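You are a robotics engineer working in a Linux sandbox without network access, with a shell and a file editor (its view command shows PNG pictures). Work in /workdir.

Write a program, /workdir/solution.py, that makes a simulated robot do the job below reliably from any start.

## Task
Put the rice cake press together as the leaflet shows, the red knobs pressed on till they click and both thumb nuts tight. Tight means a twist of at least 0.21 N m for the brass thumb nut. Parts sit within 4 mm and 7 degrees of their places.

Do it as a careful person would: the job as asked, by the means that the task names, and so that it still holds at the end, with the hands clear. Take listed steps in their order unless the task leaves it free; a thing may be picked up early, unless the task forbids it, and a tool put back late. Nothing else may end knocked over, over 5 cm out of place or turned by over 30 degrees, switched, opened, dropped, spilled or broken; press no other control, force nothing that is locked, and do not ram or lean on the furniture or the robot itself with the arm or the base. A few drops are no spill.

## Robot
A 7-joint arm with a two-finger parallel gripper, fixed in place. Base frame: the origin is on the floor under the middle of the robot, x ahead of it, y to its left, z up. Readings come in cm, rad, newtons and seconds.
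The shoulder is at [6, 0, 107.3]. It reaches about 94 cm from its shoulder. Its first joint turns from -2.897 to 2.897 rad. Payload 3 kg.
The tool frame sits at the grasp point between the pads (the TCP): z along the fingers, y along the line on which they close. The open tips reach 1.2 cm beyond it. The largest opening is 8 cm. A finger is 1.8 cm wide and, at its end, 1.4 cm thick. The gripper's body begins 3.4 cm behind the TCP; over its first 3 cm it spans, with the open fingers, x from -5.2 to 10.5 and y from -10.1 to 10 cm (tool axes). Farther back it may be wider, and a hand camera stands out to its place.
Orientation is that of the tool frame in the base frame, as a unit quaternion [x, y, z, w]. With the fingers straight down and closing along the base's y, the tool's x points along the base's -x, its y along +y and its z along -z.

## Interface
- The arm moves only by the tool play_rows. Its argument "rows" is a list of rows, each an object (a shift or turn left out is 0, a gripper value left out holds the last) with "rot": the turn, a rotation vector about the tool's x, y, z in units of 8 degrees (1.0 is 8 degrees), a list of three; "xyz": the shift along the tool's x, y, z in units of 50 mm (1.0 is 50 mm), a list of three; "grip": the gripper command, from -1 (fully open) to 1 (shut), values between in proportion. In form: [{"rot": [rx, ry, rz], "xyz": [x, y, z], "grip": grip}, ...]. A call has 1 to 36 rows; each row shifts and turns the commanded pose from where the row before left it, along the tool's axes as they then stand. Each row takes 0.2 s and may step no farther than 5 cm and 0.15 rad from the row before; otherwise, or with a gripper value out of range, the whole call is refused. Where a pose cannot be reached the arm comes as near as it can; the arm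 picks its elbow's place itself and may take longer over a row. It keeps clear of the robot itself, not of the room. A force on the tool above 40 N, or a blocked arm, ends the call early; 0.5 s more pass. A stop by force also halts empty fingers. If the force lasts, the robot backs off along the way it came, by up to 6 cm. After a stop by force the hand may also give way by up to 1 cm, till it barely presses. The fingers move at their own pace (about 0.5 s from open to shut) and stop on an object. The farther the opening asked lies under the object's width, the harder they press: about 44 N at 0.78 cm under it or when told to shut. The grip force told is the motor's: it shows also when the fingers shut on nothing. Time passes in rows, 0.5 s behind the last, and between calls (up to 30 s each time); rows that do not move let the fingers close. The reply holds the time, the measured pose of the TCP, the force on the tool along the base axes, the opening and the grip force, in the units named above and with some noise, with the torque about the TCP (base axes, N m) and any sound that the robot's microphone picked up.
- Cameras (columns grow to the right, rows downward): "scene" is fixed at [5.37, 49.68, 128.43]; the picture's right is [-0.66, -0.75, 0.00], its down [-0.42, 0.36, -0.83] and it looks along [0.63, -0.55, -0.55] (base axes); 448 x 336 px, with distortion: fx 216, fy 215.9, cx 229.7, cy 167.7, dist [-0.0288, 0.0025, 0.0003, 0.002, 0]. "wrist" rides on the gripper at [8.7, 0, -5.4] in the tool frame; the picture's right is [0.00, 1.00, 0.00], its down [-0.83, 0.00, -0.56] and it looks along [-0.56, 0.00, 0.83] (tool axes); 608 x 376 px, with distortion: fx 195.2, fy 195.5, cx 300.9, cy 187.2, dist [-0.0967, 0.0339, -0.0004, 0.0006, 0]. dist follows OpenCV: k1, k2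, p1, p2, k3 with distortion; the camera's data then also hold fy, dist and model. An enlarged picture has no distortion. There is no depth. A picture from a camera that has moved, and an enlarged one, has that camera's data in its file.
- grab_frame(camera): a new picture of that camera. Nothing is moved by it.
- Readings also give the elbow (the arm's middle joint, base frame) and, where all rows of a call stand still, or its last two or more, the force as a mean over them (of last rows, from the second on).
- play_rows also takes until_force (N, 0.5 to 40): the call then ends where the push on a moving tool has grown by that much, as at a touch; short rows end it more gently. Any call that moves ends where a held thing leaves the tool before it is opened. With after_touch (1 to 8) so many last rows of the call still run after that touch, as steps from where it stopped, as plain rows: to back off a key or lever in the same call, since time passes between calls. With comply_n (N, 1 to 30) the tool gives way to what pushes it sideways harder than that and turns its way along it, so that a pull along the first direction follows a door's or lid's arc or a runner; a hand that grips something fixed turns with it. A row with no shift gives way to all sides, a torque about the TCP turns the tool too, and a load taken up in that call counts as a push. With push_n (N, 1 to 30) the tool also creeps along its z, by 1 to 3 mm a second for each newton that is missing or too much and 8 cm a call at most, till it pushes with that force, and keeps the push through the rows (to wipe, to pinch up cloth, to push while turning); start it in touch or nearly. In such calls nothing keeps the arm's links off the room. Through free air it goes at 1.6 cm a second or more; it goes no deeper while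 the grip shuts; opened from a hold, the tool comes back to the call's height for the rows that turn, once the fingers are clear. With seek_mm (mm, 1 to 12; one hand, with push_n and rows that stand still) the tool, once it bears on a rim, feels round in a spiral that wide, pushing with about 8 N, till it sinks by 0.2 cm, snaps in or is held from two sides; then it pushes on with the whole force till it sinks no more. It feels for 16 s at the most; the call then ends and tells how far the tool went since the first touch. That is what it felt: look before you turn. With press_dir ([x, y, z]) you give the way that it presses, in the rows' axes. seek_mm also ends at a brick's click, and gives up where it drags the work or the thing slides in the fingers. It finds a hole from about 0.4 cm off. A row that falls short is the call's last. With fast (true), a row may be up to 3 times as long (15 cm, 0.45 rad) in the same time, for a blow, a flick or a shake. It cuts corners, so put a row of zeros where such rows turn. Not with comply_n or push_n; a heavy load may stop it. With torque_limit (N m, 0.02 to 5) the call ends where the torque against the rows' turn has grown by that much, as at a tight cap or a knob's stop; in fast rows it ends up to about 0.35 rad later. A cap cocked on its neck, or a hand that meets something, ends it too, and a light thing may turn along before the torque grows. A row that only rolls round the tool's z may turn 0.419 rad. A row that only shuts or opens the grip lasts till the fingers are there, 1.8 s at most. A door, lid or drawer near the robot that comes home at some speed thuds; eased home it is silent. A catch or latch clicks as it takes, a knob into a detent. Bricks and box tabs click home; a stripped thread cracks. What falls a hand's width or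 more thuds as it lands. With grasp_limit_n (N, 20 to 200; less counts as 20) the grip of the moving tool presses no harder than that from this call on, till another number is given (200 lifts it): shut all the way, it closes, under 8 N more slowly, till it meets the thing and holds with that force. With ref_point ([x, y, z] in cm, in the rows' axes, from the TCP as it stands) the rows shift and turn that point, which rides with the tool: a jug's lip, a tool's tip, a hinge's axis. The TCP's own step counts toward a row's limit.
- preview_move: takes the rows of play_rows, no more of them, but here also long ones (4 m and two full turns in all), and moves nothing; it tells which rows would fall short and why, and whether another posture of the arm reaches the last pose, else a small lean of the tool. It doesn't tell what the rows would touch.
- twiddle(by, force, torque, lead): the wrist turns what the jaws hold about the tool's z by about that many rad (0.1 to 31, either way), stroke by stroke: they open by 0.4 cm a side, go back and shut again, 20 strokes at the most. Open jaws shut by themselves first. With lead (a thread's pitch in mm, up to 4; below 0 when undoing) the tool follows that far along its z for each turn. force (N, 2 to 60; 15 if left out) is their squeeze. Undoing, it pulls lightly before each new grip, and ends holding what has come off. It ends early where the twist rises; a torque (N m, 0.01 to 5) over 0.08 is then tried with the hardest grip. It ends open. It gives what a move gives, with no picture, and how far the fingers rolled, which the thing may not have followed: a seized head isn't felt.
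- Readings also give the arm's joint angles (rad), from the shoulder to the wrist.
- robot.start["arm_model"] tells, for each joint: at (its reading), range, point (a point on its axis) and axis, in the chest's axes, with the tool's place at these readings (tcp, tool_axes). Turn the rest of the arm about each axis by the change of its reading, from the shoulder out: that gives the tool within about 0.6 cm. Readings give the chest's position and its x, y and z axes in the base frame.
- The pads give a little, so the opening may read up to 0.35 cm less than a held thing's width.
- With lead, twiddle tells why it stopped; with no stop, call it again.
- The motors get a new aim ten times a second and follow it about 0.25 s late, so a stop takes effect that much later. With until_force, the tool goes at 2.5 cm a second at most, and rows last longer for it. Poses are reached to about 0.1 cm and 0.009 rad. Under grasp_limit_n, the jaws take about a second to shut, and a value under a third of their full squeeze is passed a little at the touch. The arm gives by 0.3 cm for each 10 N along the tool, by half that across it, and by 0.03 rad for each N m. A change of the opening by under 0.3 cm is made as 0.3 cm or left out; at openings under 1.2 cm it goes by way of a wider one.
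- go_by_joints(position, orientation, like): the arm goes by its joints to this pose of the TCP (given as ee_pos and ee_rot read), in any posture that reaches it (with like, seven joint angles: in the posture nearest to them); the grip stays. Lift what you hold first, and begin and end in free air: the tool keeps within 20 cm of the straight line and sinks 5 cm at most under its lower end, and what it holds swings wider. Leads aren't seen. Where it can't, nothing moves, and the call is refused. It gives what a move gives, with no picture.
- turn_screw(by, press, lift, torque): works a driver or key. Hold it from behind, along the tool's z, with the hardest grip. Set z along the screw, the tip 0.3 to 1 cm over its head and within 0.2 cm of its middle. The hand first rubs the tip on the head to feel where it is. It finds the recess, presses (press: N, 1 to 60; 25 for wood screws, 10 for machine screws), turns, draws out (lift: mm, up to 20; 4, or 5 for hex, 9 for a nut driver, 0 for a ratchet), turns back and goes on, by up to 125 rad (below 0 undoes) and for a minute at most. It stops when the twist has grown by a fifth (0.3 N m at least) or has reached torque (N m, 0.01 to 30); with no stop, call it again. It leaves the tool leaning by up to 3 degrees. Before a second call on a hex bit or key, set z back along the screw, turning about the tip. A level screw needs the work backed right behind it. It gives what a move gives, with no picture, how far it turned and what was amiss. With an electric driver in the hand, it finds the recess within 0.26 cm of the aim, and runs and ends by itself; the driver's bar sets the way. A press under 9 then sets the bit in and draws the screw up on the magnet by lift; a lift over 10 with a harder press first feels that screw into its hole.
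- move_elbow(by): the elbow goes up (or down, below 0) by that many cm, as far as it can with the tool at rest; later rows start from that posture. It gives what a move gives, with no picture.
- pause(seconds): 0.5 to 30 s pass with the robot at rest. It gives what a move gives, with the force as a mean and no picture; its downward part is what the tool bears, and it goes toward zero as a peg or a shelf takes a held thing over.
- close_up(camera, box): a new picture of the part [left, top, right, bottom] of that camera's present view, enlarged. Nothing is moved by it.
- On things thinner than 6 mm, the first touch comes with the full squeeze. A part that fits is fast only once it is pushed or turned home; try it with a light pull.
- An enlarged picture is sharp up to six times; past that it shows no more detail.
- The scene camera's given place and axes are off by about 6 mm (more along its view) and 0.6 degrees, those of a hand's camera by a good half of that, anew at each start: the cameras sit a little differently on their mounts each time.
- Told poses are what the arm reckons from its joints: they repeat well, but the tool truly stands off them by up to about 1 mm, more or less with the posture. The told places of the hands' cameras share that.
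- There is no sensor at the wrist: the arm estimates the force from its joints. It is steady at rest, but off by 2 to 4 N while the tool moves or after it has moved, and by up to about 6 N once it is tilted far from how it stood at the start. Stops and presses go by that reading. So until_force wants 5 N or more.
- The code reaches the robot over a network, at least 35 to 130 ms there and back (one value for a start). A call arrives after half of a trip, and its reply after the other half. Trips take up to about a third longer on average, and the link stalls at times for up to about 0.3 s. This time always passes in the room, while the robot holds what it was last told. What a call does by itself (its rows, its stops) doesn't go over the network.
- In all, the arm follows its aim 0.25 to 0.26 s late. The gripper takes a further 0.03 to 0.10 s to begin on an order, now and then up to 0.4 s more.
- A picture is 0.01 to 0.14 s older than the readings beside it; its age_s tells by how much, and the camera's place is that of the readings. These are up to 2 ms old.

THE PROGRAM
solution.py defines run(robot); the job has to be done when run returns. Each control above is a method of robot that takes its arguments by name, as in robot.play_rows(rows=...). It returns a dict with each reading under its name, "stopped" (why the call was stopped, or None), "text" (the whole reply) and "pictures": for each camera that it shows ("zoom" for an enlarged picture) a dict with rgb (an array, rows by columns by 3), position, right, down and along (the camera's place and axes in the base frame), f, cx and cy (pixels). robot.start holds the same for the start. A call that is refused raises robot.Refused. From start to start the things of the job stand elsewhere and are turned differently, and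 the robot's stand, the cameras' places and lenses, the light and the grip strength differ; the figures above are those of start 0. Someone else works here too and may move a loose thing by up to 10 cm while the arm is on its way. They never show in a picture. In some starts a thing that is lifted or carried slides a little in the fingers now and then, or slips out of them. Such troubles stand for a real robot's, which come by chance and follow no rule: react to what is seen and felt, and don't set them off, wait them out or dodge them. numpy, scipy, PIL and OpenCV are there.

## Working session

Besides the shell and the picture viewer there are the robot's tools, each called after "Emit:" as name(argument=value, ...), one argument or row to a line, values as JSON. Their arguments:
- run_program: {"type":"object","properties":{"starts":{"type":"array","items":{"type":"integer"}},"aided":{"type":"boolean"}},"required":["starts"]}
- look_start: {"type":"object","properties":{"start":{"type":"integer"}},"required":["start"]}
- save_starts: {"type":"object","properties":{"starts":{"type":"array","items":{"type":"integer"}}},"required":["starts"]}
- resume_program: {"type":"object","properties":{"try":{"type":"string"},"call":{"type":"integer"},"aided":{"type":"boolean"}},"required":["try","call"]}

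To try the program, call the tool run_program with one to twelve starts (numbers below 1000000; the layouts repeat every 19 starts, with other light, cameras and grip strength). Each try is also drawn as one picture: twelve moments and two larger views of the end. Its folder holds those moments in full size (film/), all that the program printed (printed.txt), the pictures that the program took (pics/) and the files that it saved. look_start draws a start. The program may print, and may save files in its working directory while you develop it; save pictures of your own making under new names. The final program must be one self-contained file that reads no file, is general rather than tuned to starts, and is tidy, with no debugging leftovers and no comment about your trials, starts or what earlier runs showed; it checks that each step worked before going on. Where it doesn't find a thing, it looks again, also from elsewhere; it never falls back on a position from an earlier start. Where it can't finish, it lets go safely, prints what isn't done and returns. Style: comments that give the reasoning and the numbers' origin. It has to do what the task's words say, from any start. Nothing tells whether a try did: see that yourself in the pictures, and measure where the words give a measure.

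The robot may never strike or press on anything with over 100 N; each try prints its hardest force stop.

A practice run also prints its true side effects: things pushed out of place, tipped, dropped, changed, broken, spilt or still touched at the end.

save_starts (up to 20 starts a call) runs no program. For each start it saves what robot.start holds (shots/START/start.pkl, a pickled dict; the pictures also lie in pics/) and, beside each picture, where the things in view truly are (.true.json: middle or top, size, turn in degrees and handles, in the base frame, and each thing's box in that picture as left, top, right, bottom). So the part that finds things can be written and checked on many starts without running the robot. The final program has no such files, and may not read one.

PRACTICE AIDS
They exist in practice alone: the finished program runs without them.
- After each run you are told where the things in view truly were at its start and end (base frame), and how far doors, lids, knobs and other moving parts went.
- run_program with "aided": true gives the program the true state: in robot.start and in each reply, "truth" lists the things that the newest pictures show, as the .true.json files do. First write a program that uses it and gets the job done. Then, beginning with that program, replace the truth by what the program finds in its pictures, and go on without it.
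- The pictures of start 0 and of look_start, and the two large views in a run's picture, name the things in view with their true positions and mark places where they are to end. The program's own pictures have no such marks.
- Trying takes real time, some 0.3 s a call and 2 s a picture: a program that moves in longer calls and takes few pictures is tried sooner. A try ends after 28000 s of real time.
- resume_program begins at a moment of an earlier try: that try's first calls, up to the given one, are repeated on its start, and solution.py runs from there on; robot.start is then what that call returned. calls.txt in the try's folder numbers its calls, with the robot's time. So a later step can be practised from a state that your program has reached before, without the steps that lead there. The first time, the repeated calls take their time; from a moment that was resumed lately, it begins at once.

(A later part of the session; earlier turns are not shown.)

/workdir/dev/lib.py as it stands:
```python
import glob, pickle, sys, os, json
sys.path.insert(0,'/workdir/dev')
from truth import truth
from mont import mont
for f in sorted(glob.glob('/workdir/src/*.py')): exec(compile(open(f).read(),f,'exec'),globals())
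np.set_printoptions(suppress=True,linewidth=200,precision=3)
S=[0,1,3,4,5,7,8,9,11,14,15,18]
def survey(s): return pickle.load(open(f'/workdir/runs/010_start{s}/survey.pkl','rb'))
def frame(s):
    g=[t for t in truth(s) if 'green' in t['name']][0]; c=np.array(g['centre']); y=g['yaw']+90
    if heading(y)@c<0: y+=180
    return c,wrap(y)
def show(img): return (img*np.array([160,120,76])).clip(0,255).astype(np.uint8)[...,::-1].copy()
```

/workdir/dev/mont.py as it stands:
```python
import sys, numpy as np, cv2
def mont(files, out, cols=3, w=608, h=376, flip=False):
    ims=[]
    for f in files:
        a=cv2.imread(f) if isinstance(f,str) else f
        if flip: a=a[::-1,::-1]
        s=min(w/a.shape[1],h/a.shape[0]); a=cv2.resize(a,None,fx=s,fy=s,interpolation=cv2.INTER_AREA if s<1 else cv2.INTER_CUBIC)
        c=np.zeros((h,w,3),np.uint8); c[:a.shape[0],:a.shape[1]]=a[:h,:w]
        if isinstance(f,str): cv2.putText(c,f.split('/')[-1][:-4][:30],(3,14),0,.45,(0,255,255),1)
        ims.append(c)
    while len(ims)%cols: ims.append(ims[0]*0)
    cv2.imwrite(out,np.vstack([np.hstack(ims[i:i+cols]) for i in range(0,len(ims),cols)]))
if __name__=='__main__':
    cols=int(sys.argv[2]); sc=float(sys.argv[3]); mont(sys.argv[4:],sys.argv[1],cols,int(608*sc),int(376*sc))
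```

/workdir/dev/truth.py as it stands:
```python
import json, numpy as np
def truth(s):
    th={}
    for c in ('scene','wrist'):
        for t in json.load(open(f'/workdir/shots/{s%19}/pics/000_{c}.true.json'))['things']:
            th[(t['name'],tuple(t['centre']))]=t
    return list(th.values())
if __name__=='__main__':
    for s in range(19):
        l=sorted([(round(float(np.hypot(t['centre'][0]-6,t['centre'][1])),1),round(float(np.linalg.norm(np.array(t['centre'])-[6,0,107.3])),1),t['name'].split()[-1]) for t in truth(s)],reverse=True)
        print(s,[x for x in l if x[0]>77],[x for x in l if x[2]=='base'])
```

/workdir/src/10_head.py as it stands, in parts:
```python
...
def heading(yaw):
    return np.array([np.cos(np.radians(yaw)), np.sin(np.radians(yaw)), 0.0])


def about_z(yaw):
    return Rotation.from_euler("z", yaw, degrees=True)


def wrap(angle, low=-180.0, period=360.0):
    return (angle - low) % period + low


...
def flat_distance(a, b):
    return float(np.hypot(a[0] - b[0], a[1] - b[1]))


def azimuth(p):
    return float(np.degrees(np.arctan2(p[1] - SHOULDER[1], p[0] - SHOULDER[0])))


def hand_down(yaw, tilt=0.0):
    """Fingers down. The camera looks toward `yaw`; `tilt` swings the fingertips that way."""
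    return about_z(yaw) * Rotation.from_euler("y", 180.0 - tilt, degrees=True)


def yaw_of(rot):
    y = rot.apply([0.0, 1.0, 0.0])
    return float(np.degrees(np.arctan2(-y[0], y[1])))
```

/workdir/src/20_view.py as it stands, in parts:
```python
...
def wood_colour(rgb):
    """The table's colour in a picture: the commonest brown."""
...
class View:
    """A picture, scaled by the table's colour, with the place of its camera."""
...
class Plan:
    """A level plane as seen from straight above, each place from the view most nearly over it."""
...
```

View /workdir/v/a.png

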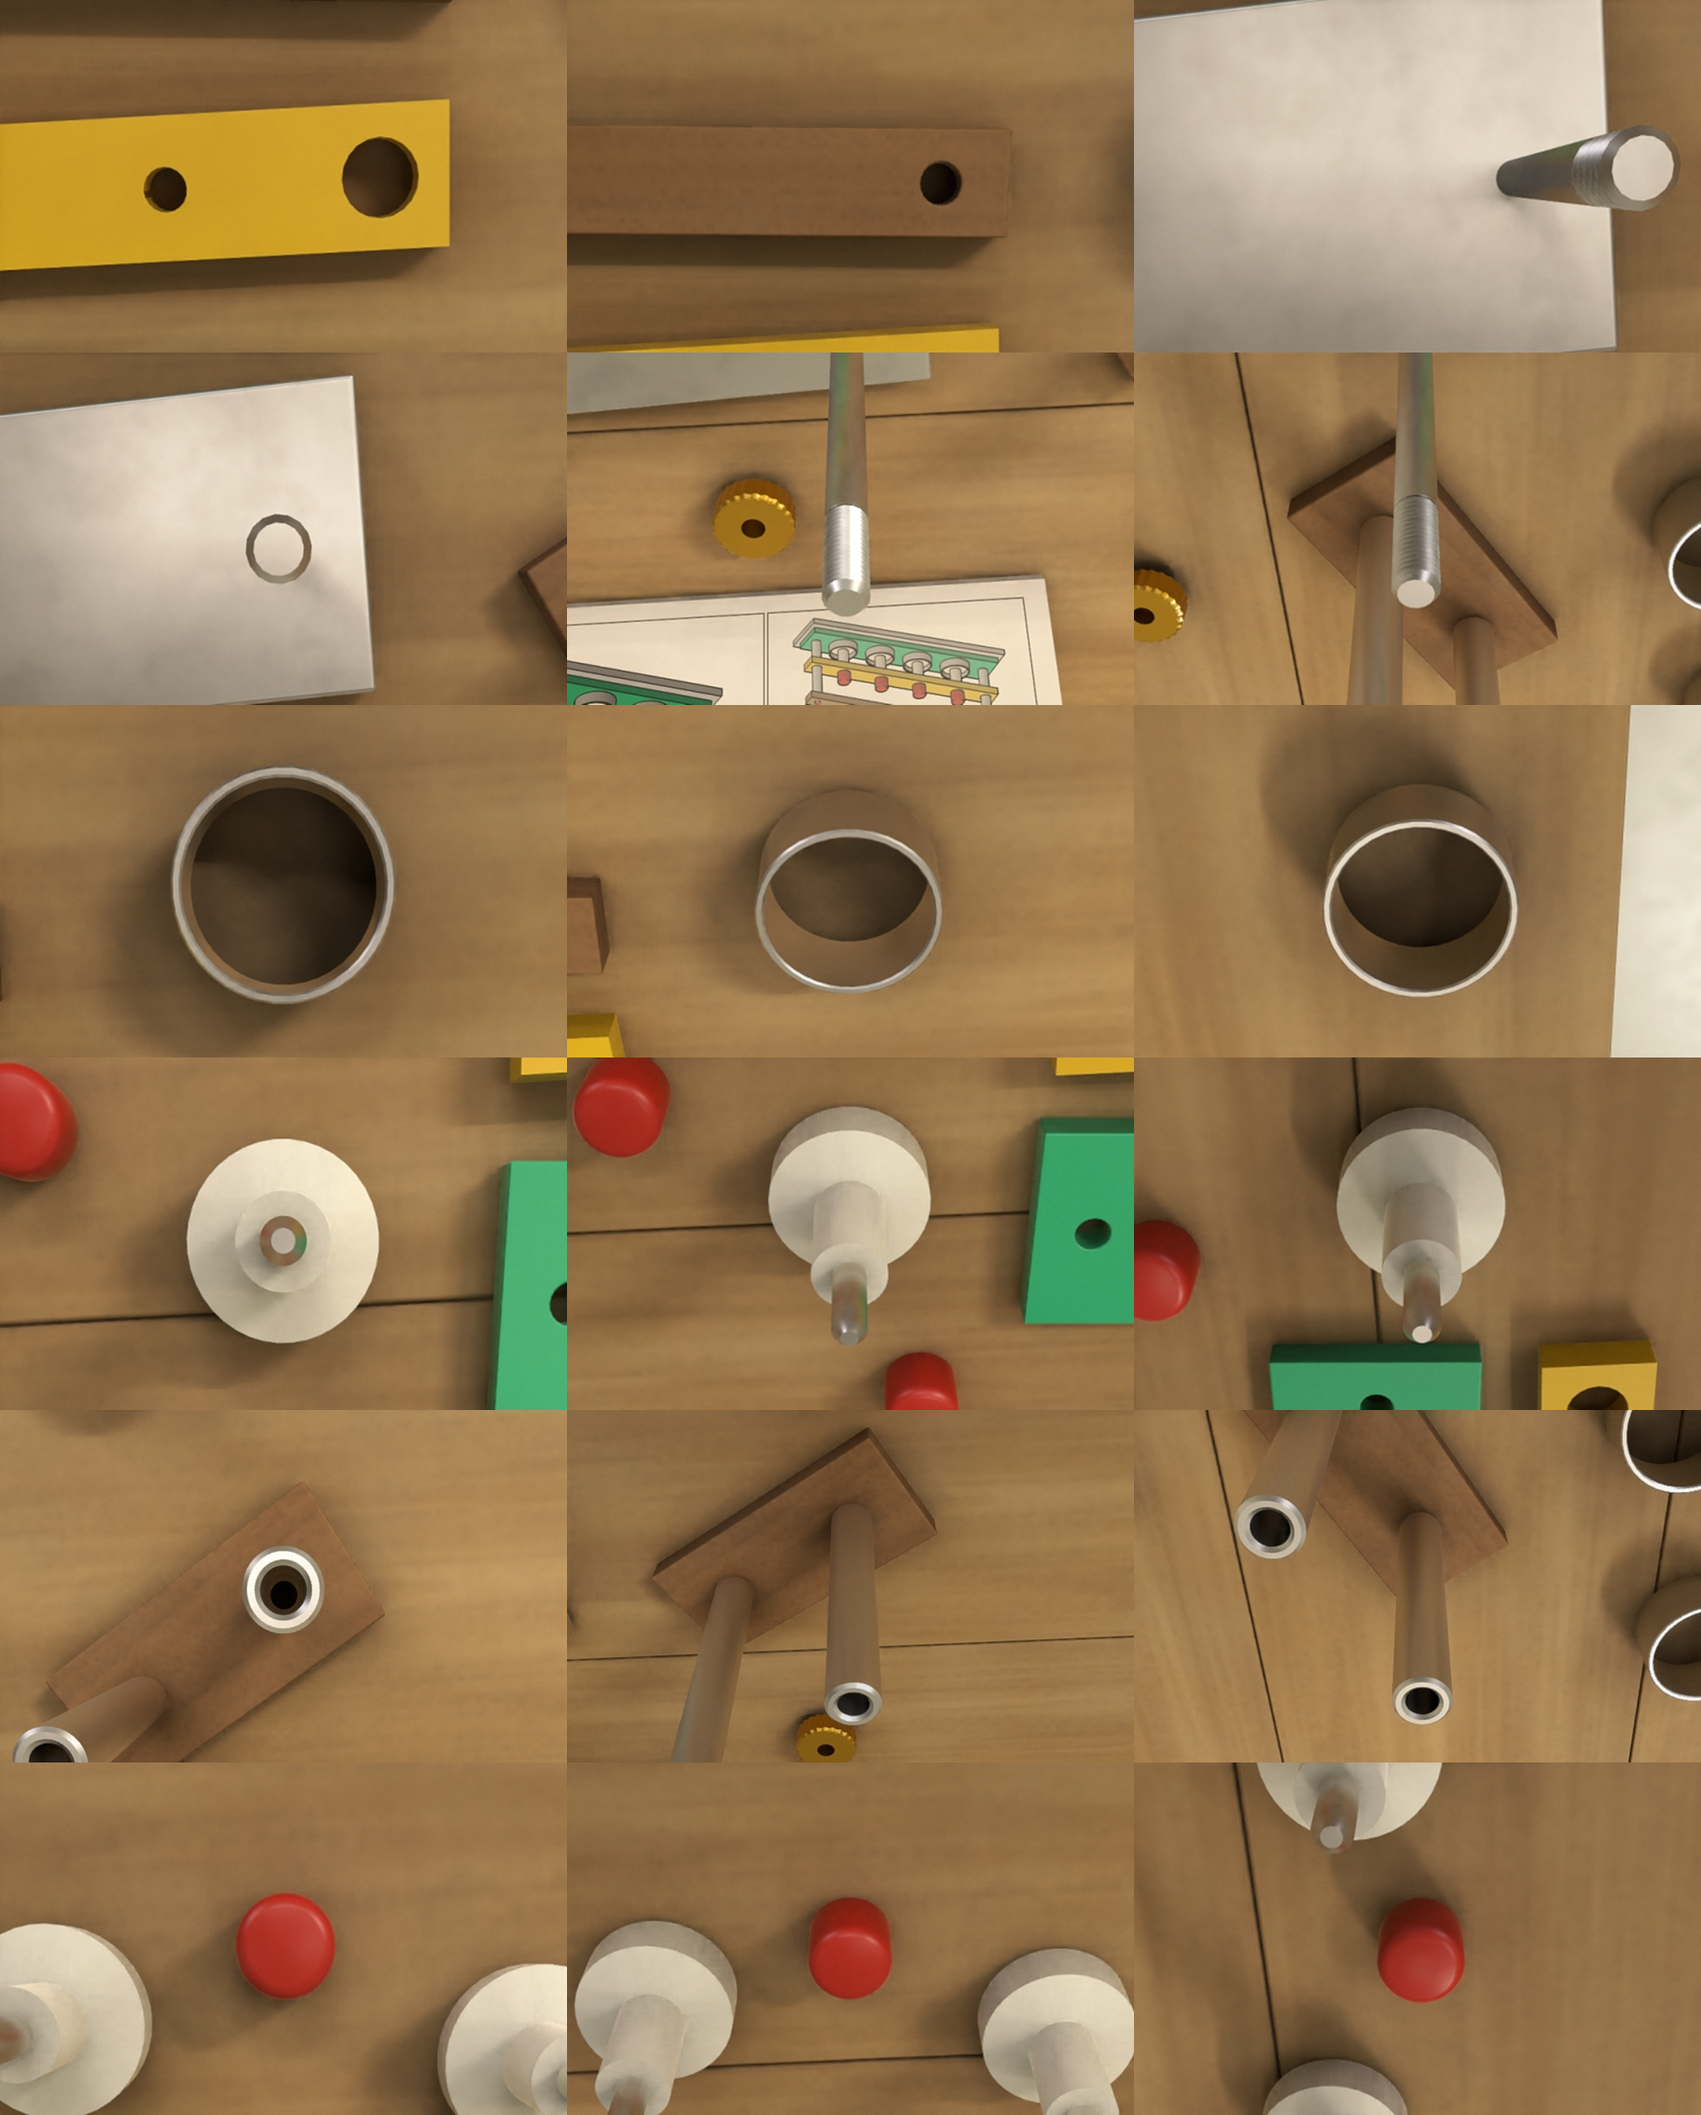

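```bash
cd /workdir && cat > dev/exp_settle.py <<'E'

def rows_between(p0, R0, p1, R1, step=4.0, rstep=0.12, n=1):
    rv = (R0.inv() * R1).as_rotvec()
    n = max(n, int(np.ceil(max(np.linalg.norm(p1 - p0) / step, np.linalg.norm(rv) / rstep))))
    return [dict(xyz=list((R0 * Rotation.from_rotvec(rv * i / n)).inv().apply((p1 - p0) / n) / 5), rot=list(np.degrees(rv / n) / 8)) for i in range(n)]

def run(robot):
    f = open('log.txt', 'w'); st = dict(r=robot.start)
    def pose(): return np.array(st['r']['ee_pos'], float), Rotation.from_quat(st['r']['ee_rot'])
    def play(rows): st['r'] = robot.play_rows(rows=rows)
    def err(p, R):
        q, Q = pose(); a = about_z(-azimuth(p))
        return '(%5.2f %5.2f %5.2f |%5.1f %5.1f %5.1f)' % (*a.apply(q - p) * 10, *a.apply((Q * R.inv()).as_rotvec()) * 1000)
    Z = [dict(xyz=[0, 0, 0])]
    for p, yaw, tilt in (((55, -10, 100), 80, 0), ((70, 0, 100), 130, -15), ((45, 20, 100), -40, -15)):
        p = np.array(p, float); R = hand_down(yaw, tilt)
        play(rows_between(*pose(), p + [0, 0, 2], R)); play(rows_between(*pose(), p, R) + Z)
        print('A', err(p, R), file=f)
        for i in range(7):
            play(rows_between(*pose(), p, R) + Z); print('  ', err(p, R), file=f)
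        for i in range(3):
            q, Q = pose(); play(rows_between(q, Q, q - [0, 0, .3], Q, n=3) + Z); p = p - [0, 0, .3]; print('  down', err(p, R), file=f)
        for name, off, dy, n in (('B', [0, 0, .6], 0, 3), ('C', [0, .3, .6], 1.0, 3), ('D', [0, .3, .6], 1.0, 8)):
            off = about_z(azimuth(p)).apply(off)
            for i in range(5):
                play(rows_between(*pose(), p + off, about_z(dy) * R) + Z + rows_between(p + off, about_z(dy) * R, p, R, n=n) + Z); print(name, err(p, R), file=f)
            for i in range(2):
                q, Q = pose(); play(rows_between(q, Q, q - [0, 0, .3], Q, n=3) + Z); p = p - [0, 0, .3]; print('  down', err(p, R), file=f)
    f.close()
E
cat src/10_head.py dev/exp_settle.py > solution.py
```

```text
(no output)
```

Emit:
run_program(
  starts=[0],
)

```text
start 0: the program ran to its end; ended at 173 s after 99 calls; force stops 0; side effects: none; picture: runs/011_start0/film.png
truly, at the start (base frame, cm): press base middle [74.3, -4.4, 81.1], turned -88.0 degrees; green mould plate middle [63.3, -2.3, 73.5], turned 90.0 degrees; yellow press bar middle [55.6, -3.2, 73.6], turned -87.0 degrees; wooden top bar middle [49.5, -6.3, 73.6], turned -93.0 degrees; steel mould ring middle [59.6, 19.5, 74.2], turned 40.0 degrees; white tamper middle [61.1, -39.2, 76.7], turned -6.0 degrees; steel mould ring middle [63.3, 28.6, 74.2], turned -111.0 degrees; white tamper middle [71.8, -28.2, 76.7], turned 154.0 degrees; steel mould ring middle [91.1, 22.9, 74.2], turned -116.0 degrees; white tamper middle [84.1, -45.0, 76.7], turned 47.0 degrees; steel mould ring middle [74.4, 40.1, 74.2], turned -28.0 degrees; white tamper middle [54.1, -35.7, 76.7], turned 32.0 degrees; guide tube middle [78.9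, 28.2, 79.4], turned -93.0 degrees; guide tube middle [78.6, 22.2, 79.4], turned -93.0 degrees; red knob middle [83.9, -29.5, 73.9], turned -8.0 degrees; red knob middle [61.4, -22.4, 73.9], turned -23.0 degrees
truly, at the end (base frame, cm): press base middle [74.3, -4.4, 81.1], turned -88.0 degrees; green mould plate middle [63.3, -2.3, 73.5], turned 90.0 degrees; yellow press bar middle [55.6, -3.2, 73.6], turned -87.0 degrees; wooden top bar middle [49.5, -6.3, 73.6], turned -93.0 degrees; steel mould ring middle [59.6, 19.5, 74.2], turned 40.0 degrees; white tamper middle [61.1, -39.2, 76.7], turned -6.0 degrees; steel mould ring middle [63.3, 28.6, 74.2], turned -111.0 degrees; white tamper middle [71.8, -28.2, 76.7], turned 154.0 degrees; steel mould ring middle [91.1, 22.9, 74.2], turned -116.0 degrees; white tamper middle [84.1, -45.0, 76.7], turned 47.0 degrees; steel mould ring middle [74.4, 40.1, 74.2], turned -28.0 degrees; white tamper middle [54.1, -35.7, 76.7], turned 32.0 degrees; guide tube middle [78.9, 28.2, 79.4], turned -93.0 degrees; guide tube middle [78.6, 22.2, 79.4], turned -93.0 degrees; red knob middle [61.4, -22.4, 73.9], turned -23.0 degrees; brass thumb nut middle [71.2, 23.6, 73.8], turned 84.0 degrees
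```

```bash
cd /workdir && cat runs/011_start0/log.txt
```

```text
A ( 0.37 -0.33 -0.70 | -1.6   1.2   0.4)
   ( 0.41 -0.02  0.50 | -1.6   1.2   0.4)
   (-0.55  0.19 -0.50 |  4.7  -3.7   0.4)
   ( 0.30 -0.45  0.40 | -1.6   1.2   0.4)
   (-0.55  0.19 -0.40 | -1.6   1.2   0.4)
   ( 0.16  0.24  0.20 | -1.6   1.2   0.4)
   ( 0.06  0.22  0.30 |  4.7  -3.7   0.4)
   ( 0.02 -0.10 -0.60 | -1.6   1.2   0.4)
  down (-0.02  0.10 -0.30 | -1.6   1.2   0.4)
  down ( 0.22 -0.06  0.00 | -1.6   1.2   0.4)
  down ( 0.39 -0.43 -0.00 | -1.6   1.2   0.4)
B (-0.55  0.19 -0.30 | -1.6   1.2   0.4)
B ( 0.14 -0.18 -0.00 | -1.6   1.2   0.4)
B (-0.49 -0.10  0.30 |  4.7  -3.7   0.4)
B ( 0.00  0.00 -0.10 | -1.6   1.2   0.4)
B ( 0.02 -0.10 -0.00 | -1.6   1.2   0.4)
  down ( 0.22 -0.06  0.30 | -1.6   1.2   0.4)
  down ( 0.12 -0.08 -0.20 | -1.6   1.2   0.4)
C (-0.24  0.16  0.60 | -1.6   1.2   0.4)
C ( 0.43  0.39 -0.00 |  4.7  -3.7  -9.6)
C ( 0.33 -0.14 -0.50 | -1.6   1.2   3.2)
C (-0.27 -0.16 -0.40 | -1.6   1.2   1.7)
C ( 0.22 -0.06  0.60 |  2.8   0.3   1.7)
  down ( 0.35 -0.23 -0.00 | -0.0  -0.0   1.7)
  down ( 0.33 -0.14  1.00 |  0.3  -2.8   1.7)
D ( 0.45  0.30 -0.10 | -0.0  -0.0   0.4)
D (-0.41 -0.49  0.30 | -0.0  -0.0   0.4)
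D ( 1.16 -0.17  0.70 |  1.2   1.6  -2.4)
D (-0.82  0.04  0.40 |  1.2   1.6   7.5)
D ( 0.26 -0.25 -0.30 | -0.3   2.8  -2.4)
  down ( 0.30 -0.45  0.30 | -0.3   2.8  -2.4)
  down ( 0.39 -0.43 -0.40 | -0.3   2.8  -2.4)
A (-0.40  0.10 -1.00 | -0.7  -1.1   4.1)
   ( 0.50 -0.50  0.20 |  0.8  -0.2  -4.9)
   (-0.30  0.00  0.10 | -0.7  -1.1   4.1)
   (-0.30  0.00  0.00 |  1.0   0.0  -4.0)
   ( 0.40  0.00  0.40 |  0.2   1.0   4.8)
   ( 0.50 -0.10  0.50 |  1.0   0.0  -4.0)
   (-0.20  0.20 -0.40 |  1.0   0.0  -4.0)
   (-0.20  0.20 -0.40 |  0.1   0.7   4.0)
  down (-0.10  0.10 -0.80 |  0.1   0.7   4.0)
  down ( 0.10  0.30 -1.10 |  1.1  -1.9   4.3)
  down ( 0.10 -0.10 -0.20 |  0.1   0.7   4.0)
B ( 0.10 -0.10 -0.30 |  0.1   0.7   4.0)
B (-0.10  0.00  0.20 | -0.7   0.5  -6.9)
B (-0.20 -0.20  0.30 |  0.2   1.0   4.8)
B ( 0.30  0.90 -0.60 | -4.7  -6.1  -0.2)
B (-0.70 -0.30  0.70 |  1.6   2.0  -2.4)
  down (-0.30 -0.20  0.10 |  1.6   2.0  -2.4)
  down (-0.40 -0.30 -0.30 |  1.6   2.0  -2.4)
C (-0.50  0.10  0.80 |  1.6   2.0  -2.4)
C ( 0.20 -0.40 -0.20 | -1.7  -2.5   6.8)
C (-0.60  0.20 -0.30 | -1.2  -3.3  -0.2)
C ( 0.60  0.30  0.60 |  1.4   2.3   0.3)
C (-0.10 -0.20  0.20 |  1.5  -2.1   0.7)
  down ( 0.00  0.10 -0.40 |  1.5  -2.1   0.7)
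  down ( 0.00 -0.10 -0.80 |  1.5  -2.1   0.7)
D (-0.40  0.00 -0.20 |  0.6   0.5   0.4)
D ( 0.50  0.90  0.40 |  1.5  -2.1   0.7)
D ( 0.70  0.20  0.60 | -3.1   1.9  -0.9)
D ( 0.80 -0.40 -0.50 |  0.7   0.2  -2.3)
D (-0.50 -0.10  0.20 |  1.6   2.0  -2.4)
  down (-0.70 -0.10  0.50 |  1.6   2.0  -2.4)
  down (-0.30 -0.10  0.10 |  1.6   2.0  -2.4)
A ( 0.13 -0.40  0.10 |  4.1  -0.6   3.9)
   ( 0.14  0.49  0.00 |  1.6   7.9   5.1)
   (-0.41 -0.80  0.10 | -3.6  -3.6  -4.3)
   ( 0.10  0.63  0.30 |  4.1  -0.6   3.9)
   ( 0.31 -0.27  0.00 | -3.6  -3.6  -4.3)
   (-0.45  0.00  0.10 | -1.6   2.6   2.7)
   (-0.36 -0.04  0.10 | -1.6   2.6   2.7)
   ( 0.72  0.75 -0.70 |  0.7  -2.4  -4.4)
  down ( 0.63  0.57 -0.20 |  0.7  -2.4  -4.4)
  down ( 0.58  0.04 -0.60 |  0.7  -2.4  -4.4)
  down ( 0.41  0.35 -0.60 |  0.7  -2.4  -4.4)
B ( 0.17 -0.54 -0.60 |  0.7  -2.4  -4.4)
B (-0.31  0.27  0.40 | -0.2  -1.9   4.0)
B (-0.09  0.05  0.60 | -1.2   8.0   5.2)
B ( 0.36 -0.18 -0.40 |  2.1  -1.0  -4.3)
B ( 0.18  0.13 -0.00 |  2.1  -1.0  -4.3)
  down ( 0.09  0.18  0.10 |  2.1  -1.0  -4.3)
  down ( 0.40 -0.09 -0.50 |  2.1  -1.0  -4.3)
C (-0.85  0.32  0.80 |  1.3  -0.5   4.1)
C ( 0.35 -0.41 -0.60 |  2.3  -1.6   0.1)
C ( 0.14  0.27  0.30 | -1.7  -0.2   2.4)
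C ( 0.31 -0.05 -0.10 | -0.7  -0.9  -4.1)
C (-0.85 -0.13 -0.40 | -1.7  -0.2   2.4)
  down (-0.72 -0.08  0.20 | -1.7  -0.2   2.4)
  down (-0.67  0.01 -0.10 | -3.0   1.2   2.6)
D ( 0.84 -0.77 -0.00 |  0.9   0.2  -2.2)
D (-0.31  0.72  0.80 |  0.9   0.2  -2.2)
D ( 0.10  0.63  0.40 | -0.3   0.8   5.0)
D (-0.23 -0.22 -0.00 |  0.9   0.2  -2.2)
D ( 0.63  0.13  0.20 | -1.9  -0.0   0.5)
  down ( 0.32  0.40 -0.20 | -1.9  -0.0   0.5)
  down ( 0.41  0.35 -0.00 | -1.9  -0.0   0.5)
```

```bash
cd /workdir && python3 dev/truth.py; cd dev; python3 - <<'E'
from lib import *
for s in range(19):
    d=pickle.load(open(f'/workdir/shots/{s}/start.pkl','rb')); T=truth(s); c,y=frame(s)
    g=lambda n:[t for t in T if n in t['name']][0]
    o=[]
    for n in ('base','yellow','wooden'):
        t=g(n); p=np.array(t['centre'])-c; o.append('%s u%.1f w%.1f y%d'%(n[0],p@heading(y+90),p@heading(y),wrap(t['yaw']-y-90,-90,180)))
    print(s,d['ee_pos'],d['chest position'],'rel0 %d'%wrap(yaw_of(Rotation.from_quat(d['ee_rot']))-azimuth(d['ee_pos']),-135),'az %d y %d r %.0f'%(azimuth(c),y,flat_distance(c,SHOULDER)),o)
E
```

```text
0 [(90.1, 95.2, 'tamper'), (88.1, 94.1, 'ring'), (83.3, 89.7, 'knob'), (79.3, 85.9, 'ring'), (78.2, 83.0, 'tube')] [(68.4, 73.3, 'base')]
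1 [(84.1, 90.4, 'ring')] [(60.1, 65.6, 'base')]
2 [] [(54.5, 60.5, 'base')]
3 [(78.9, 85.5, 'ring')] [(65.1, 70.2, 'base')]
4 [(79.2, 85.8, 'ring')] [(59.2, 64.7, 'base')]
5 [(86.1, 92.2, 'ring')] [(58.0, 63.6, 'base')]
6 [(81.9, 86.5, 'tube'), (80.4, 85.1, 'tube')] [(65.9, 70.9, 'base')]
7 [(83.9, 88.4, 'tube'), (82.7, 89.1, 'ring'), (78.4, 83.3, 'tube')] [(58.0, 63.7, 'base')]
8 [(84.2, 90.6, 'knob'), (80.9, 87.4, 'ring'), (79.2, 86.0, 'knob')] [(69.4, 74.2, 'base')]
9 [(87.8, 93.0, 'tamper'), (84.8, 89.3, 'tube'), (84.5, 89.0, 'tube'), (80.1, 86.8, 'knob')] [(71.6, 76.3, 'base')]
10 [(83.4, 89.7, 'ring')] [(57.0, 62.7, 'base')]
11 [(86.7, 92.8, 'ring'), (77.2, 84.0, 'ring')] [(75.0, 79.4, 'base')]
12 [] [(61.8, 67.1, 'base')]
13 [] [(55.0, 60.9, 'base')]
14 [(82.9, 88.3, 'tamper'), (81.2, 86.8, 'tamper'), (78.5, 85.3, 'knob'), (77.7, 84.4, 'ring')] [(62.4, 67.7, 'base')]
15 [(85.5, 91.6, 'ring'), (85.3, 90.6, 'tamper'), (83.8, 90.1, 'ring'), (78.5, 85.3, 'knob')] [(65.8, 70.8, 'base')]
16 [(83.8, 90.1, 'ring')] [(59.8, 65.3, 'base')]
17 [(87.1, 93.2, 'ring'), (79.8, 85.4, 'tamper'), (78.1, 82.9, 'tube')] [(67.4, 72.3, 'base')]
18 [(82.3, 88.8, 'knob'), (82.3, 88.8, 'knob'), (79.6, 86.2, 'ring'), (78.1, 83.0, 'tube')] [(64.5, 69.7, 'base')]
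0 [38.56, -31.29, 101.78] [-0.0, 0.02, 107.29] rel0 43 az -2 y 0 r 57 ['b u-2.1 w11.0 y2', 'y u-0.9 w-7.7 y3', 'w u-4.0 w-13.8 y-3']
1 [43.43, 13.34, 99.87] [0.01, 0.02, 107.3] rel0 -19 az 50 y 45 r 49 ['b u-0.1 w11.2 y2', 'y u-0.3 w-7.1 y-2', 'w u-0.4 w-12.3 y0']
2 [36.64, 31.87, 104.36] [-0.0, 0.02, 107.31] rel0 -46 az 42 y 45 r 45 ['b u-2.0 w9.6 y3', 'y u8.6 w-7.8 y2', 'w u0.1 w-15.2 y1']
3 [47.22, -4.52, 97.79] [0.0, -0.01, 107.31] rel0 6 az 3 y 1 r 54 ['b u4.8 w10.3 y-4', 'y u6.5 w-7.6 y-5', 'w u4.2 w-15.8 y1']
4 [39.09, 40.07, 98.6] [-0.01, 0.0, 107.31] rel0 -50 az 37 y 44 r 50 ['b u6.9 w10.0 y2', 'y u5.8 w-8.0 y2', 'w u7.4 w-14.0 y5']
5 [38.71, -21.62, 103.14] [-0.0, -0.02, 107.3] rel0 33 az -32 y -46 r 48 ['b u0.8 w10.4 y1', 'y u-2.7 w-7.5 y2', 'w u2.1 w-14.4 y7']
6 [-1.46, 41.04, 101.91] [-0.01, 0.01, 107.3] rel0 -100 az 44 y 45 r 55 ['b u2.4 w11.3 y-4', 'y u-2.8 w-7.1 y3', 'w u0.1 w-13.0 y-1']
7 [39.4, 28.93, 107.99] [0.02, -0.0, 107.3] rel0 -40 az 69 y 47 r 49 ['b u-1.1 w10.2 y-4', 'y u-2.3 w-8.3 y-3', 'w u-5.4 w-14.7 y-1']
8 [48.42, 7.46, 105.22] [0.0, -0.01, 107.3] rel0 -9 az 50 y 44 r 56 ['b u-26.5 w11.0 y1', 'y u-2.8 w-8.4 y4', 'w u-1.4 w-14.5 y2']
9 [38.27, 15.68, 104.2] [-0.01, -0.0, 107.29] rel0 -25 az 44 y 43 r 62 ['b u4.8 w9.8 y2', 'y u0.0 w-8.1 y6', 'w u-1.0 w-16.1 y2']
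10 [-9.23, 48.73, 103.55] [-0.0, 0.01, 107.33] rel0 -107 az 62 y 46 r 46 ['b u-1.3 w11.2 y4', 'y u-4.6 w-6.6 y-1', 'w u-1.7 w-13.7 y0']
11 [14.12, 39.9, 99.28] [0.01, 0.0, 107.31] rel0 -78 az 49 y 53 r 61 ['b u3.7 w14.4 y-2', 'y u4.6 w-8.7 y-8', 'w u5.0 w-13.7 y-8']
12 [38.28, 40.87, 99.66] [-0.0, 0.01, 107.31] rel0 -51 az 10 y 0 r 49 ['b u-0.7 w13.2 y-11', 'y u-1.0 w-8.6 y-1', 'w u-3.4 w-15.2 y2']
13 [26.98, 45.87, 106.11] [-0.01, -0.0, 107.31] rel0 -65 az 42 y 42 r 44 ['b u2.1 w10.8 y6', 'y u-0.0 w-7.2 y3', 'w u0.1 w-13.2 y-1']
14 [46.31, 30.16, 106.27] [-0.0, -0.0, 107.3] rel0 -36 az 27 y 44 r 53 ['b u-1.6 w9.7 y3', 'y u-6.4 w-7.7 y-4', 'w u11.1 w-15.8 y0']
15 [47.84, 8.19, 105.46] [0.01, -0.0, 107.29] rel0 -11 az 3 y -3 r 55 ['b u-4.3 w11.1 y0', 'y u0.4 w-8.9 y1', 'w u1.0 w-15.3 y5']
16 [3.74, 43.92, 97.44] [0.0, -0.0, 107.29] rel0 -92 az 45 y 44 r 49 ['b u2.0 w10.3 y2', 'y u0.5 w-8.0 y-2', 'w u10.4 w-15.5 y-1']
17 [21.8, 31.45, 105.36] [0.0, -0.0, 107.3] rel0 -63 az 7 y -5 r 55 ['b u-0.7 w13.1 y2', 'y u-2.9 w-8.3 y8', 'w u-3.4 w-16.0 y6']
18 [33.87, 44.57, 107.91] [-0.0, 0.0, 107.3] rel0 -57 az 56 y 44 r 51 ['b u1.4 w13.3 y8', 'y u-9.7 w-6.6 y0', 'w u3.6 w-13.5 y0']
```

```bash
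cd /workdir/dev; python3 - <<'E'
from lib import *
ims=[]
for s in (0,7,8,15,1,11):
    c,y=frame(s); L=survey(s); vs=[View(p) for t,p,r in L if t in('survey','wide')]
    pl=Plan(vs,c,73,75,.2); im=show(pl.image); im[~pl.seen]=0
    M=cv2.getRotationMatrix2D((375,375),y+90,1); im=cv2.warpAffine(im,M,(750,750))[150:510,::-1]
    ims.append(im)
mont(ims,'/workdir/v/a.png',2,750,360)
E
```

```text
(no output)
```

View /workdir/v/a.png

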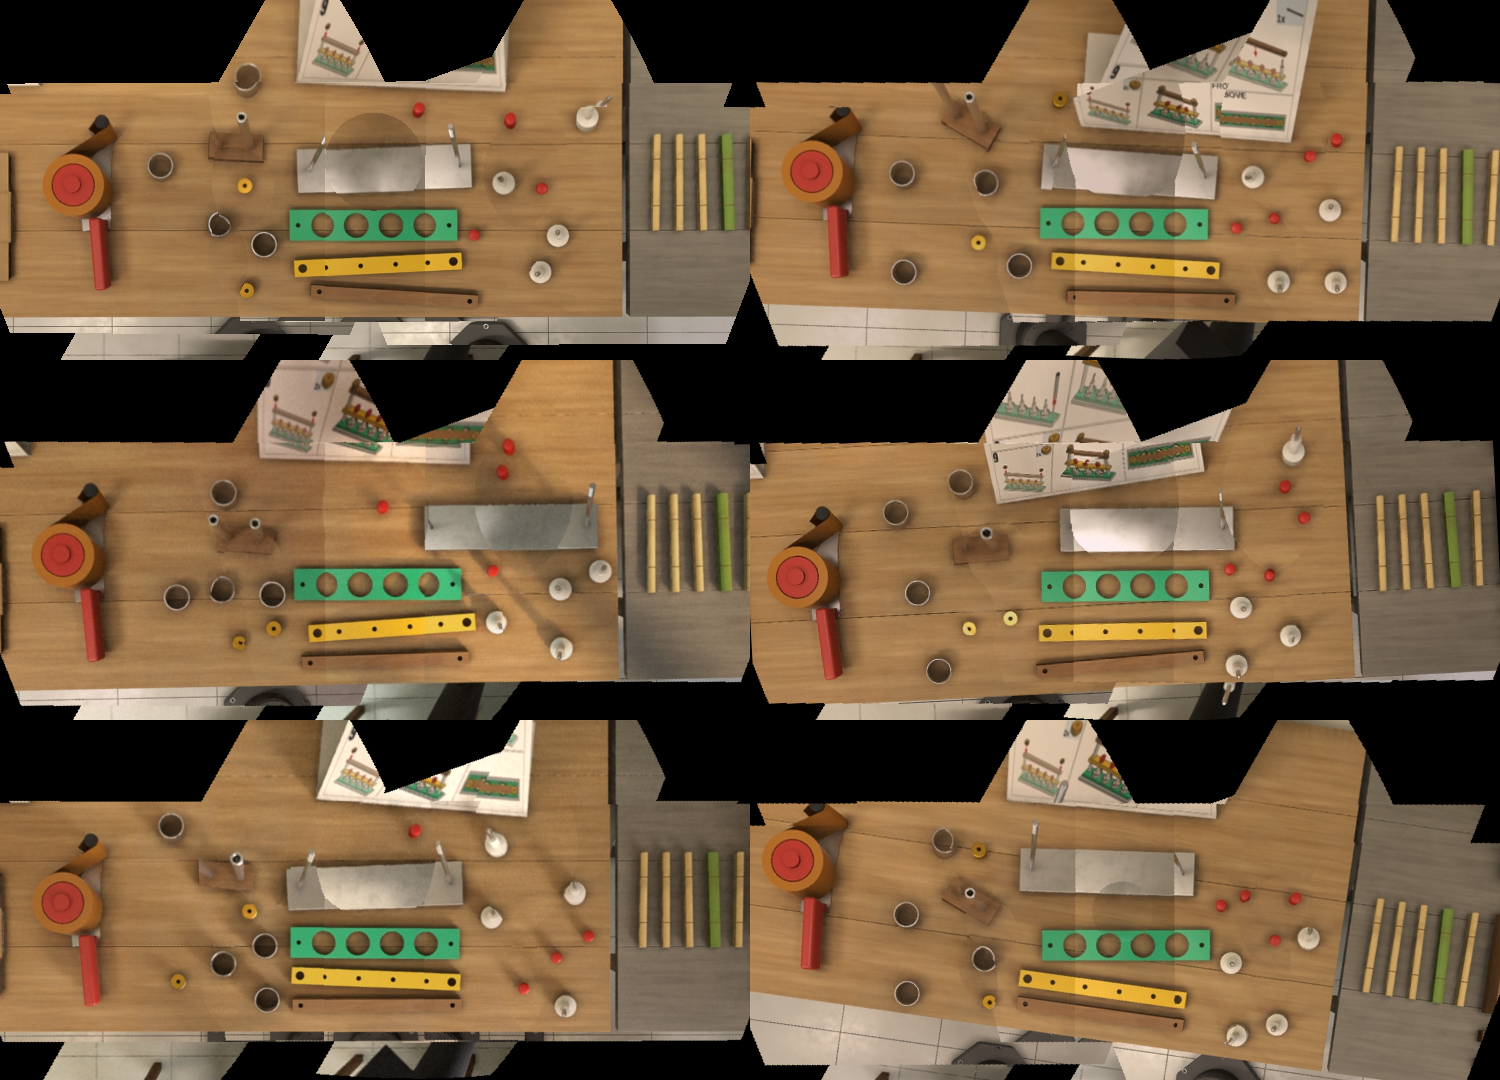

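```bash
cd /workdir/dev; python3 - <<'E'
from lib import *
for s in (0,3,7,8,12):
    d=pickle.load(open(f'/workdir/shots/{s}/start.pkl','rb')); w=d['pictures']['wrist']; R=Rotation.from_quat(d['ee_rot'])
    print(s,R.inv().apply(np.array(w['position'])-d['ee_pos']),R.inv().apply(w['along']),R.inv().apply(w['right']),w['f'],w['cx'],w['cy'],w['rgb'].shape, d['pictures']['scene']['position'])
for s in (0,8):
    print([tuple(wood_colour(p['rgb'].astype(np.float32)).round().astype(int).tolist()) for t,p,r in survey(s)])
d=pickle.load(open(f'/workdir/shots/3/start.pkl','rb')); print({k:v for k,v in d['pictures']['wrist'].items() if k!='rgb'})
print(survey(0)[3][2]['text'])
E
cat /workdir/dev/geo3.py | head -30
```

```text
0 [ 8.62 -0.11 -5.38] [-0.561  0.     0.828] [-0.  1. -0.] 195.2 300.9 187.2 (376, 608, 3) [  5.37  49.68 128.43]
3 [ 8.68  0.13 -5.39] [-0.562 -0.     0.827] [0.001 1.    0.001] 195.2 300.9 187.2 (376, 608, 3) [  5.32  64.74 128.33]
7 [ 8.56 -0.01 -5.35] [-0.561 -0.     0.828] [0. 1. 0.] 195.2 300.9 187.2 (376, 608, 3) [ 22.11  64.83 144.21]
8 [ 8.61 -0.04 -5.36] [-0.562  0.     0.827] [-0.     1.    -0.001] 195.2 300.9 187.2 (376, 608, 3) [  5.31  50.02 128.26]
12 [ 8.7   0.11 -5.33] [-0.563 -0.     0.826] [0.    1.    0.001] 195.2 300.9 187.2 (376, 608, 3) [ 22.21 -49.61 144.37]
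[(142, 114, 75), (138, 111, 74), (139, 112, 74), (147, 119, 79), (149, 121, 80), (128, 102, 68), (130, 104, 69), (141, 113, 74), (138, 111, 75), (132, 106, 71), (137, 110, 74), (135, 108, 72), (139, 111, 74), (145, 117, 78), (157, 127, 85), (150, 121, 81)]
[(161, 122, 78), (158, 120, 77), (131, 101, 66), (149, 120, 79), (145, 118, 77), (148, 112, 72), (139, 107, 71), (140, 108, 71), (141, 107, 69), (151, 116, 75), (143, 111, 73), (150, 112, 72), (143, 108, 69), (143, 111, 74), (141, 114, 75), (158, 129, 84)]
{'position': array([ 38.54,  -4.39, 103.18]), 'right': array([-0.001,  1.   , -0.001]), 'down': array([0.827, 0.002, 0.562]), 'along': array([ 0.562, -0.   , -0.827]), 'f': 195.2, 'cx': 300.9, 'cy': 187.2, 'fy': 195.5, 'dist': array([-0.097,  0.034, -0.   ,  0.001,  0.   ]), 'model': 'radial', 'age_s': 0.1}
t: 9.6
ee_pos: [68.67, 17.77, 108.47]
ee_rot: [-0.003, 0.995, 0.0, -0.104]
force: [-0.9, -2.8, 0.0]
moment: [0.5, -0.07, 0.06]
grip_width: 8.0
finger_force: 0.2
joint angles: [0.026, 0.475, 0.309, 1.361, -0.077, 1.524, 0.323]
elbow: [27.39, 3.11, 131.79]
joints allow a turn about the tool's z of: [1.745, -4.189]
chest position: [-0.0, 0.02, 107.29]
chest axes: [[1.0, 0.0001, 0.0], [-0.0001, 1.0, 0.0], [0.0, 0.0, 1.0]]
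from geo import *
from mont import mont
e=np.load('dev/eye13.npy')
prof={'ring':[(2.375,0),(2.375,2.4),(2.2,2.4),(2.2,0)],'tamper':[(2.1,0),(2.1,1.4),(.8,1.4),(.8,5),(.4,5),(.4,7),(.2,7.4)],'tube':[(.8,1.2),(.8,11.6),(.48,11.7)],'knob':[(1.1,0),(1.1,1.6),(.8,1.9)],'post':[(.4,1),(.4,13.9),(.4,16.1),(.3,16.2)]}
cen={'ring':[12.3,37.7],'tamper':[52.3,12.7],'tube':[22.3,58.6],'knob':[54.3,6.8]}
ims=[]
for tag in ('ring','tamper','tube','knob','post'):
    L=[l for l in log if l[0]==tag]
    v=V(L[0][2]); v.set(e); top={'ring':2.4,'tamper':1.4,'tube':11.7,'knob':1.7,'post':16.2}[tag]; rm={'ring':2.7,'tamper':2.4,'tube':1.0,'knob':1.3,'post':.55}[tag]
    c=np.array([*L[0][1][:2],73+top]); a=np.arange(90)/90*2*np.pi; d=np.stack([np.cos(a),np.sin(a),0*a],1); rr=np.arange(0,rm,.01)
    def pol(c): 
        uv=v.proj(c+rr[None,:,None]*d[:,None]).astype(np.float32); return cv2.remap(v.img,uv[...,0],uv[...,1],cv2.INTER_LINEAR)
    for st in (.05,.01,.003):
        c=max((c+[i*st,j*st,0] for i in range(-5,6) for j in range(-5,6)),key=lambda c:(np.diff(pol(c).mean(0),axis=0)**2).sum())
    g=np.linalg.norm(np.diff(pol(c).mean(0),axis=0),axis=1); print(tag,c.round(3),[(round(rr[i]+.005,3),int(g[i])) for i in range(1,len(g)-1) if g[i]>g[i-1] and g[i]>=g[i+1] and g[i]>3])
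    for l in L[1:3]:
        v2=V(l[2]); v2.set(e); im=cv2.resize(v2.img,None,fx=3,fy=3,interpolation=cv2.INTER_CUBIC).clip(0,255).astype(np.uint8)[...,::-1].copy(); al=[]
        for r,z in prof[tag]:
            uv=(v2.proj(np.array([c[0],c[1],73+z])+r*d[::2])+.5)*3-.5; al.append(uv)
            for p in uv: cv2.circle(im,tuple(np.round(p).astype(int)),1,(255,0,0),-1)
        al=np.vstack(al[1:] if tag=='post' else al); lo=np.maximum(al.min(0)-30,0).astype(int); hi=(al.max(0)+30).astype(int); ims.append(im[lo[1]:hi[1],lo[0]:hi[0]])
mont(ims,'v/a.png',5,380,600)
```

```bash
cd /workdir/dev; python3 - <<'E'
from lib import *
np.set_printoptions(precision=4)
for s in (0,3,7):
  d=pickle.load(open(f'/workdir/shots/{s}/start.pkl','rb'))
  for t,w,d in [('cal',d['pictures']['wrist'],d)]+survey(s):
    if t!='cal': continue
    R=Rotation.from_quat(d['ee_rot'])
    print(s,R.inv().apply(np.array(w['position'])-d['ee_pos']),R.inv().apply(w['along']),R.inv().apply(w['right']))
print(survey(0)[3][2].keys())
E
```

```text
0 [ 8.62 -0.11 -5.38] [-0.5613  0.0003  0.8275] [-0.0001  1.     -0.0004]
0 [ 8.5111  0.0744 -5.3702] [-0.5625 -0.0001  0.8268] [0.0001 1.     0.0003]
0 [ 8.5793 -0.0491 -5.385 ] [-0.5625 -0.0008  0.8267] [0.0004 1.     0.0013]
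0 [ 8.6167 -0.1315 -5.3817] [-0.5616  0.0019  0.8274] [ 0.0015  1.     -0.0012]
0 [ 8.7363 -0.0995 -5.3366] [-0.5628  0.0004  0.8265] [0.0009 1.     0.0001]
0 [ 8.7953  0.0171 -5.3756] [-0.5617  0.0007  0.8273] [-0.0001  1.     -0.0008]
0 [ 8.743   0.0972 -5.3464] [-0.5637  0.0007  0.8259] [ 0.0003  1.     -0.0007]
3 [ 8.68  0.13 -5.39] [-0.5622 -0.0003  0.827 ] [0.0011 1.     0.0011]
3 [ 8.815  -0.0088 -5.3652] [-0.563  -0.0001  0.8264] [0.0007 1.     0.0005]
3 [ 8.7466  0.1007 -5.2936] [-0.5644 -0.0019  0.8255] [-0.0016  1.      0.0013]
3 [ 8.611   0.1383 -5.3913] [-0.5611  0.0001  0.8277] [0.0003 1.     0.    ]
3 [ 8.5531  0.0704 -5.3925] [-0.5607  0.001   0.8279] [-0.0001  1.     -0.0014]
3 [ 8.5148 -0.0058 -5.4012] [-0.5609  0.0005  0.828 ] [-0.0003  1.     -0.0008]
3 [ 8.6032 -0.1379 -5.3945] [-0.5621  0.0021  0.8271] [ 0.001   1.     -0.0017]
7 [ 8.56 -0.01 -5.35] [-0.5614 -0.0001  0.8276] [0.0003 1.     0.0003]
7 [ 8.5803  0.0333 -5.3729] [-0.5617  0.      0.8274] [0.0008 1.     0.0006]
7 [ 8.6137 -0.0554 -5.3806] [-0.5626  0.0008  0.8267] [ 0.      1.0001 -0.0009]
7 [ 8.6865 -0.0579 -5.3667] [-0.562   0.0007  0.8272] [-0.0006  1.     -0.0012]
7 [ 8.7025 -0.0576 -5.3342] [-0.562   0.0018  0.8271] [ 0.0009  1.     -0.0014]
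7 [ 8.7648  0.029  -5.3372] [-0.5643 -0.0014  0.8256] [0.0003 1.     0.0018]
7 [ 8.6988  0.0734 -5.3611] [-0.5628  0.0008  0.8265] [ 0.0008  0.9999 -0.0005]
dict_keys(['stopped', 'text', 't', 'ee_pos', 'ee_rot', 'force', 'moment', 'grip_width', 'finger_force', 'joint angles', 'elbow', "joints allow a turn about the tool's z of", 'chest position', 'chest axes'])
```

```bash
cd /workdir/dev; python3 - <<'E'
from lib import *
np.set_printoptions(precision=3)
for s in S:
  d0=pickle.load(open(f'/workdir/shots/{s}/start.pkl','rb'))
  A=[];b=[];allv=[]
  for t,w,d in [('cal',d0['pictures']['wrist'],d0)]+survey(s):
    R=Rotation.from_quat(d['ee_rot']); allv.append((t,R,np.array(w['position'])-d['ee_pos'],d['ee_pos']))
    if t!='cal': continue
    A.append(np.hstack([R.as_matrix(),np.eye(3)])[:,:5]); b.append(np.array(w['position'])-d['ee_pos'])
  x,res,_,_=np.linalg.lstsq(np.vstack(A),np.hstack(b),rcond=None); print(s,x,np.sqrt(res/len(b)/3))
  if s in(0,3):
    for t,R,v,p in allv: print('   ',t,p,v-R.apply([8.66,0,-5.37]))
E
```

```text
0 [ 8.661  0.009 -5.37   0.066 -0.114] [0.015]
    cal [38.56, -31.29, 101.78] [ 0.04 -0.11  0.01]
    survey [64.04, -39.23, 108.41] [ 0.072 -0.098 -0.135]
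    survey [68.67, -22.19, 108.32] [ 0.072 -0.11   0.015]
    survey [68.69, -2.46, 108.39] [ 0.063 -0.131  0.015]
    survey [68.67, 17.77, 108.47] [ 0.072 -0.092 -0.035]
    survey [66.13, 36.08, 108.49] [ 0.042 -0.118  0.005]
    cal [63.01, -0.92, 95.99] [ 0.1   -0.133 -0.001]
    cal [68.16, -5.09, 92.96] [ 0.044 -0.082 -0.02 ]
    cal [55.45, -5.19, 97.94] [ 0.082 -0.11   0.02 ]
    cal [65.24, 2.99, 92.94] [ 0.065 -0.113  0.002]
    cal [63.99, -3.33, 96.08] [ 0.053 -0.126  0.006]
    cal [58.35, -1.46, 94.07] [ 0.068 -0.111 -0.002]
    wide [71.76, -24.29, 94.1] [ 0.05  -0.106 -0.074]
    wide [65.24, -32.23, 93.96] [ 0.067 -0.153  0.014]
    wide [75.95, 0.04, 93.94] [ 0.094 -0.061 -0.032]
    wide [69.85, 28.47, 94.07] [ 0.046 -0.049  0.018]
    wide [65.31, 27.67, 94.06] [ 0.052 -0.097  0.   ]
1 [ 8.667  0.008 -5.368  0.057  0.107] [0.017]
3 [ 8.652  0.001 -5.373 -0.038  0.137] [0.018]
    cal [47.22, -4.52, 97.79] [-0.02  0.13  0.02]
    survey [65.86, -36.48, 108.41] [-0.059  0.123 -0.005]
    survey [66.14, -16.92, 108.32] [-0.04   0.129 -0.006]
    survey [65.8, 3.05, 108.44] [-0.044  0.132 -0.011]
    survey [65.46, 23.12, 108.51] [-0.044  0.092 -0.001]
    survey [62.53, 41.25, 108.38] [-0.014  0.102  0.019]
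    cal [60.19, 4.42, 96.03] [-0.038  0.151 -0.004]
    cal [65.29, 0.26, 93.0] [-0.048  0.142 -0.033]
    cal [52.56, 0.0, 98.02] [-0.01   0.145  0.031]
    cal [62.2, 8.23, 92.92] [-0.031  0.124 -0.024]
    cal [61.14, 1.87, 96.1] [-0.069  0.128  0.031]
    cal [55.4, 3.72, 94.06] [-0.039  0.146  0.009]
    wide [73.1, -20.24, 94.07] [-0.046  0.108  0.016]
    wide [62.82, -26.93, 94.0] [-0.027  0.112  0.048]
    wide [75.66, 5.68, 94.0] [-0.017  0.086  0.013]
    wide [67.55, 33.5, 94.23] [-0.018  0.127 -0.008]
    wide [61.83, 32.96, 93.98] [-0.029  0.135  0.028]
4 [ 8.663  0.007 -5.361  0.078  0.073] [0.011]
5 [ 8.666 -0.006 -5.359 -0.079 -0.069] [0.015]
7 [ 8.664  0.011 -5.359  0.079 -0.032] [0.014]
8 [ 8.666 -0.002 -5.367  0.065 -0.061] [0.013]
9 [ 8.661 -0.003 -5.388 -0.129  0.029] [0.015]
11 [ 8.669 -0.004 -5.369  0.032 -0.105] [0.014]
14 [ 8.669  0.001 -5.357 -0.086  0.032] [0.019]
15 [ 8.659 -0.014 -5.368  0.01   0.104] [0.015]
18 [ 8.663  0.005 -5.373 -0.009 -0.129] [0.013]
```

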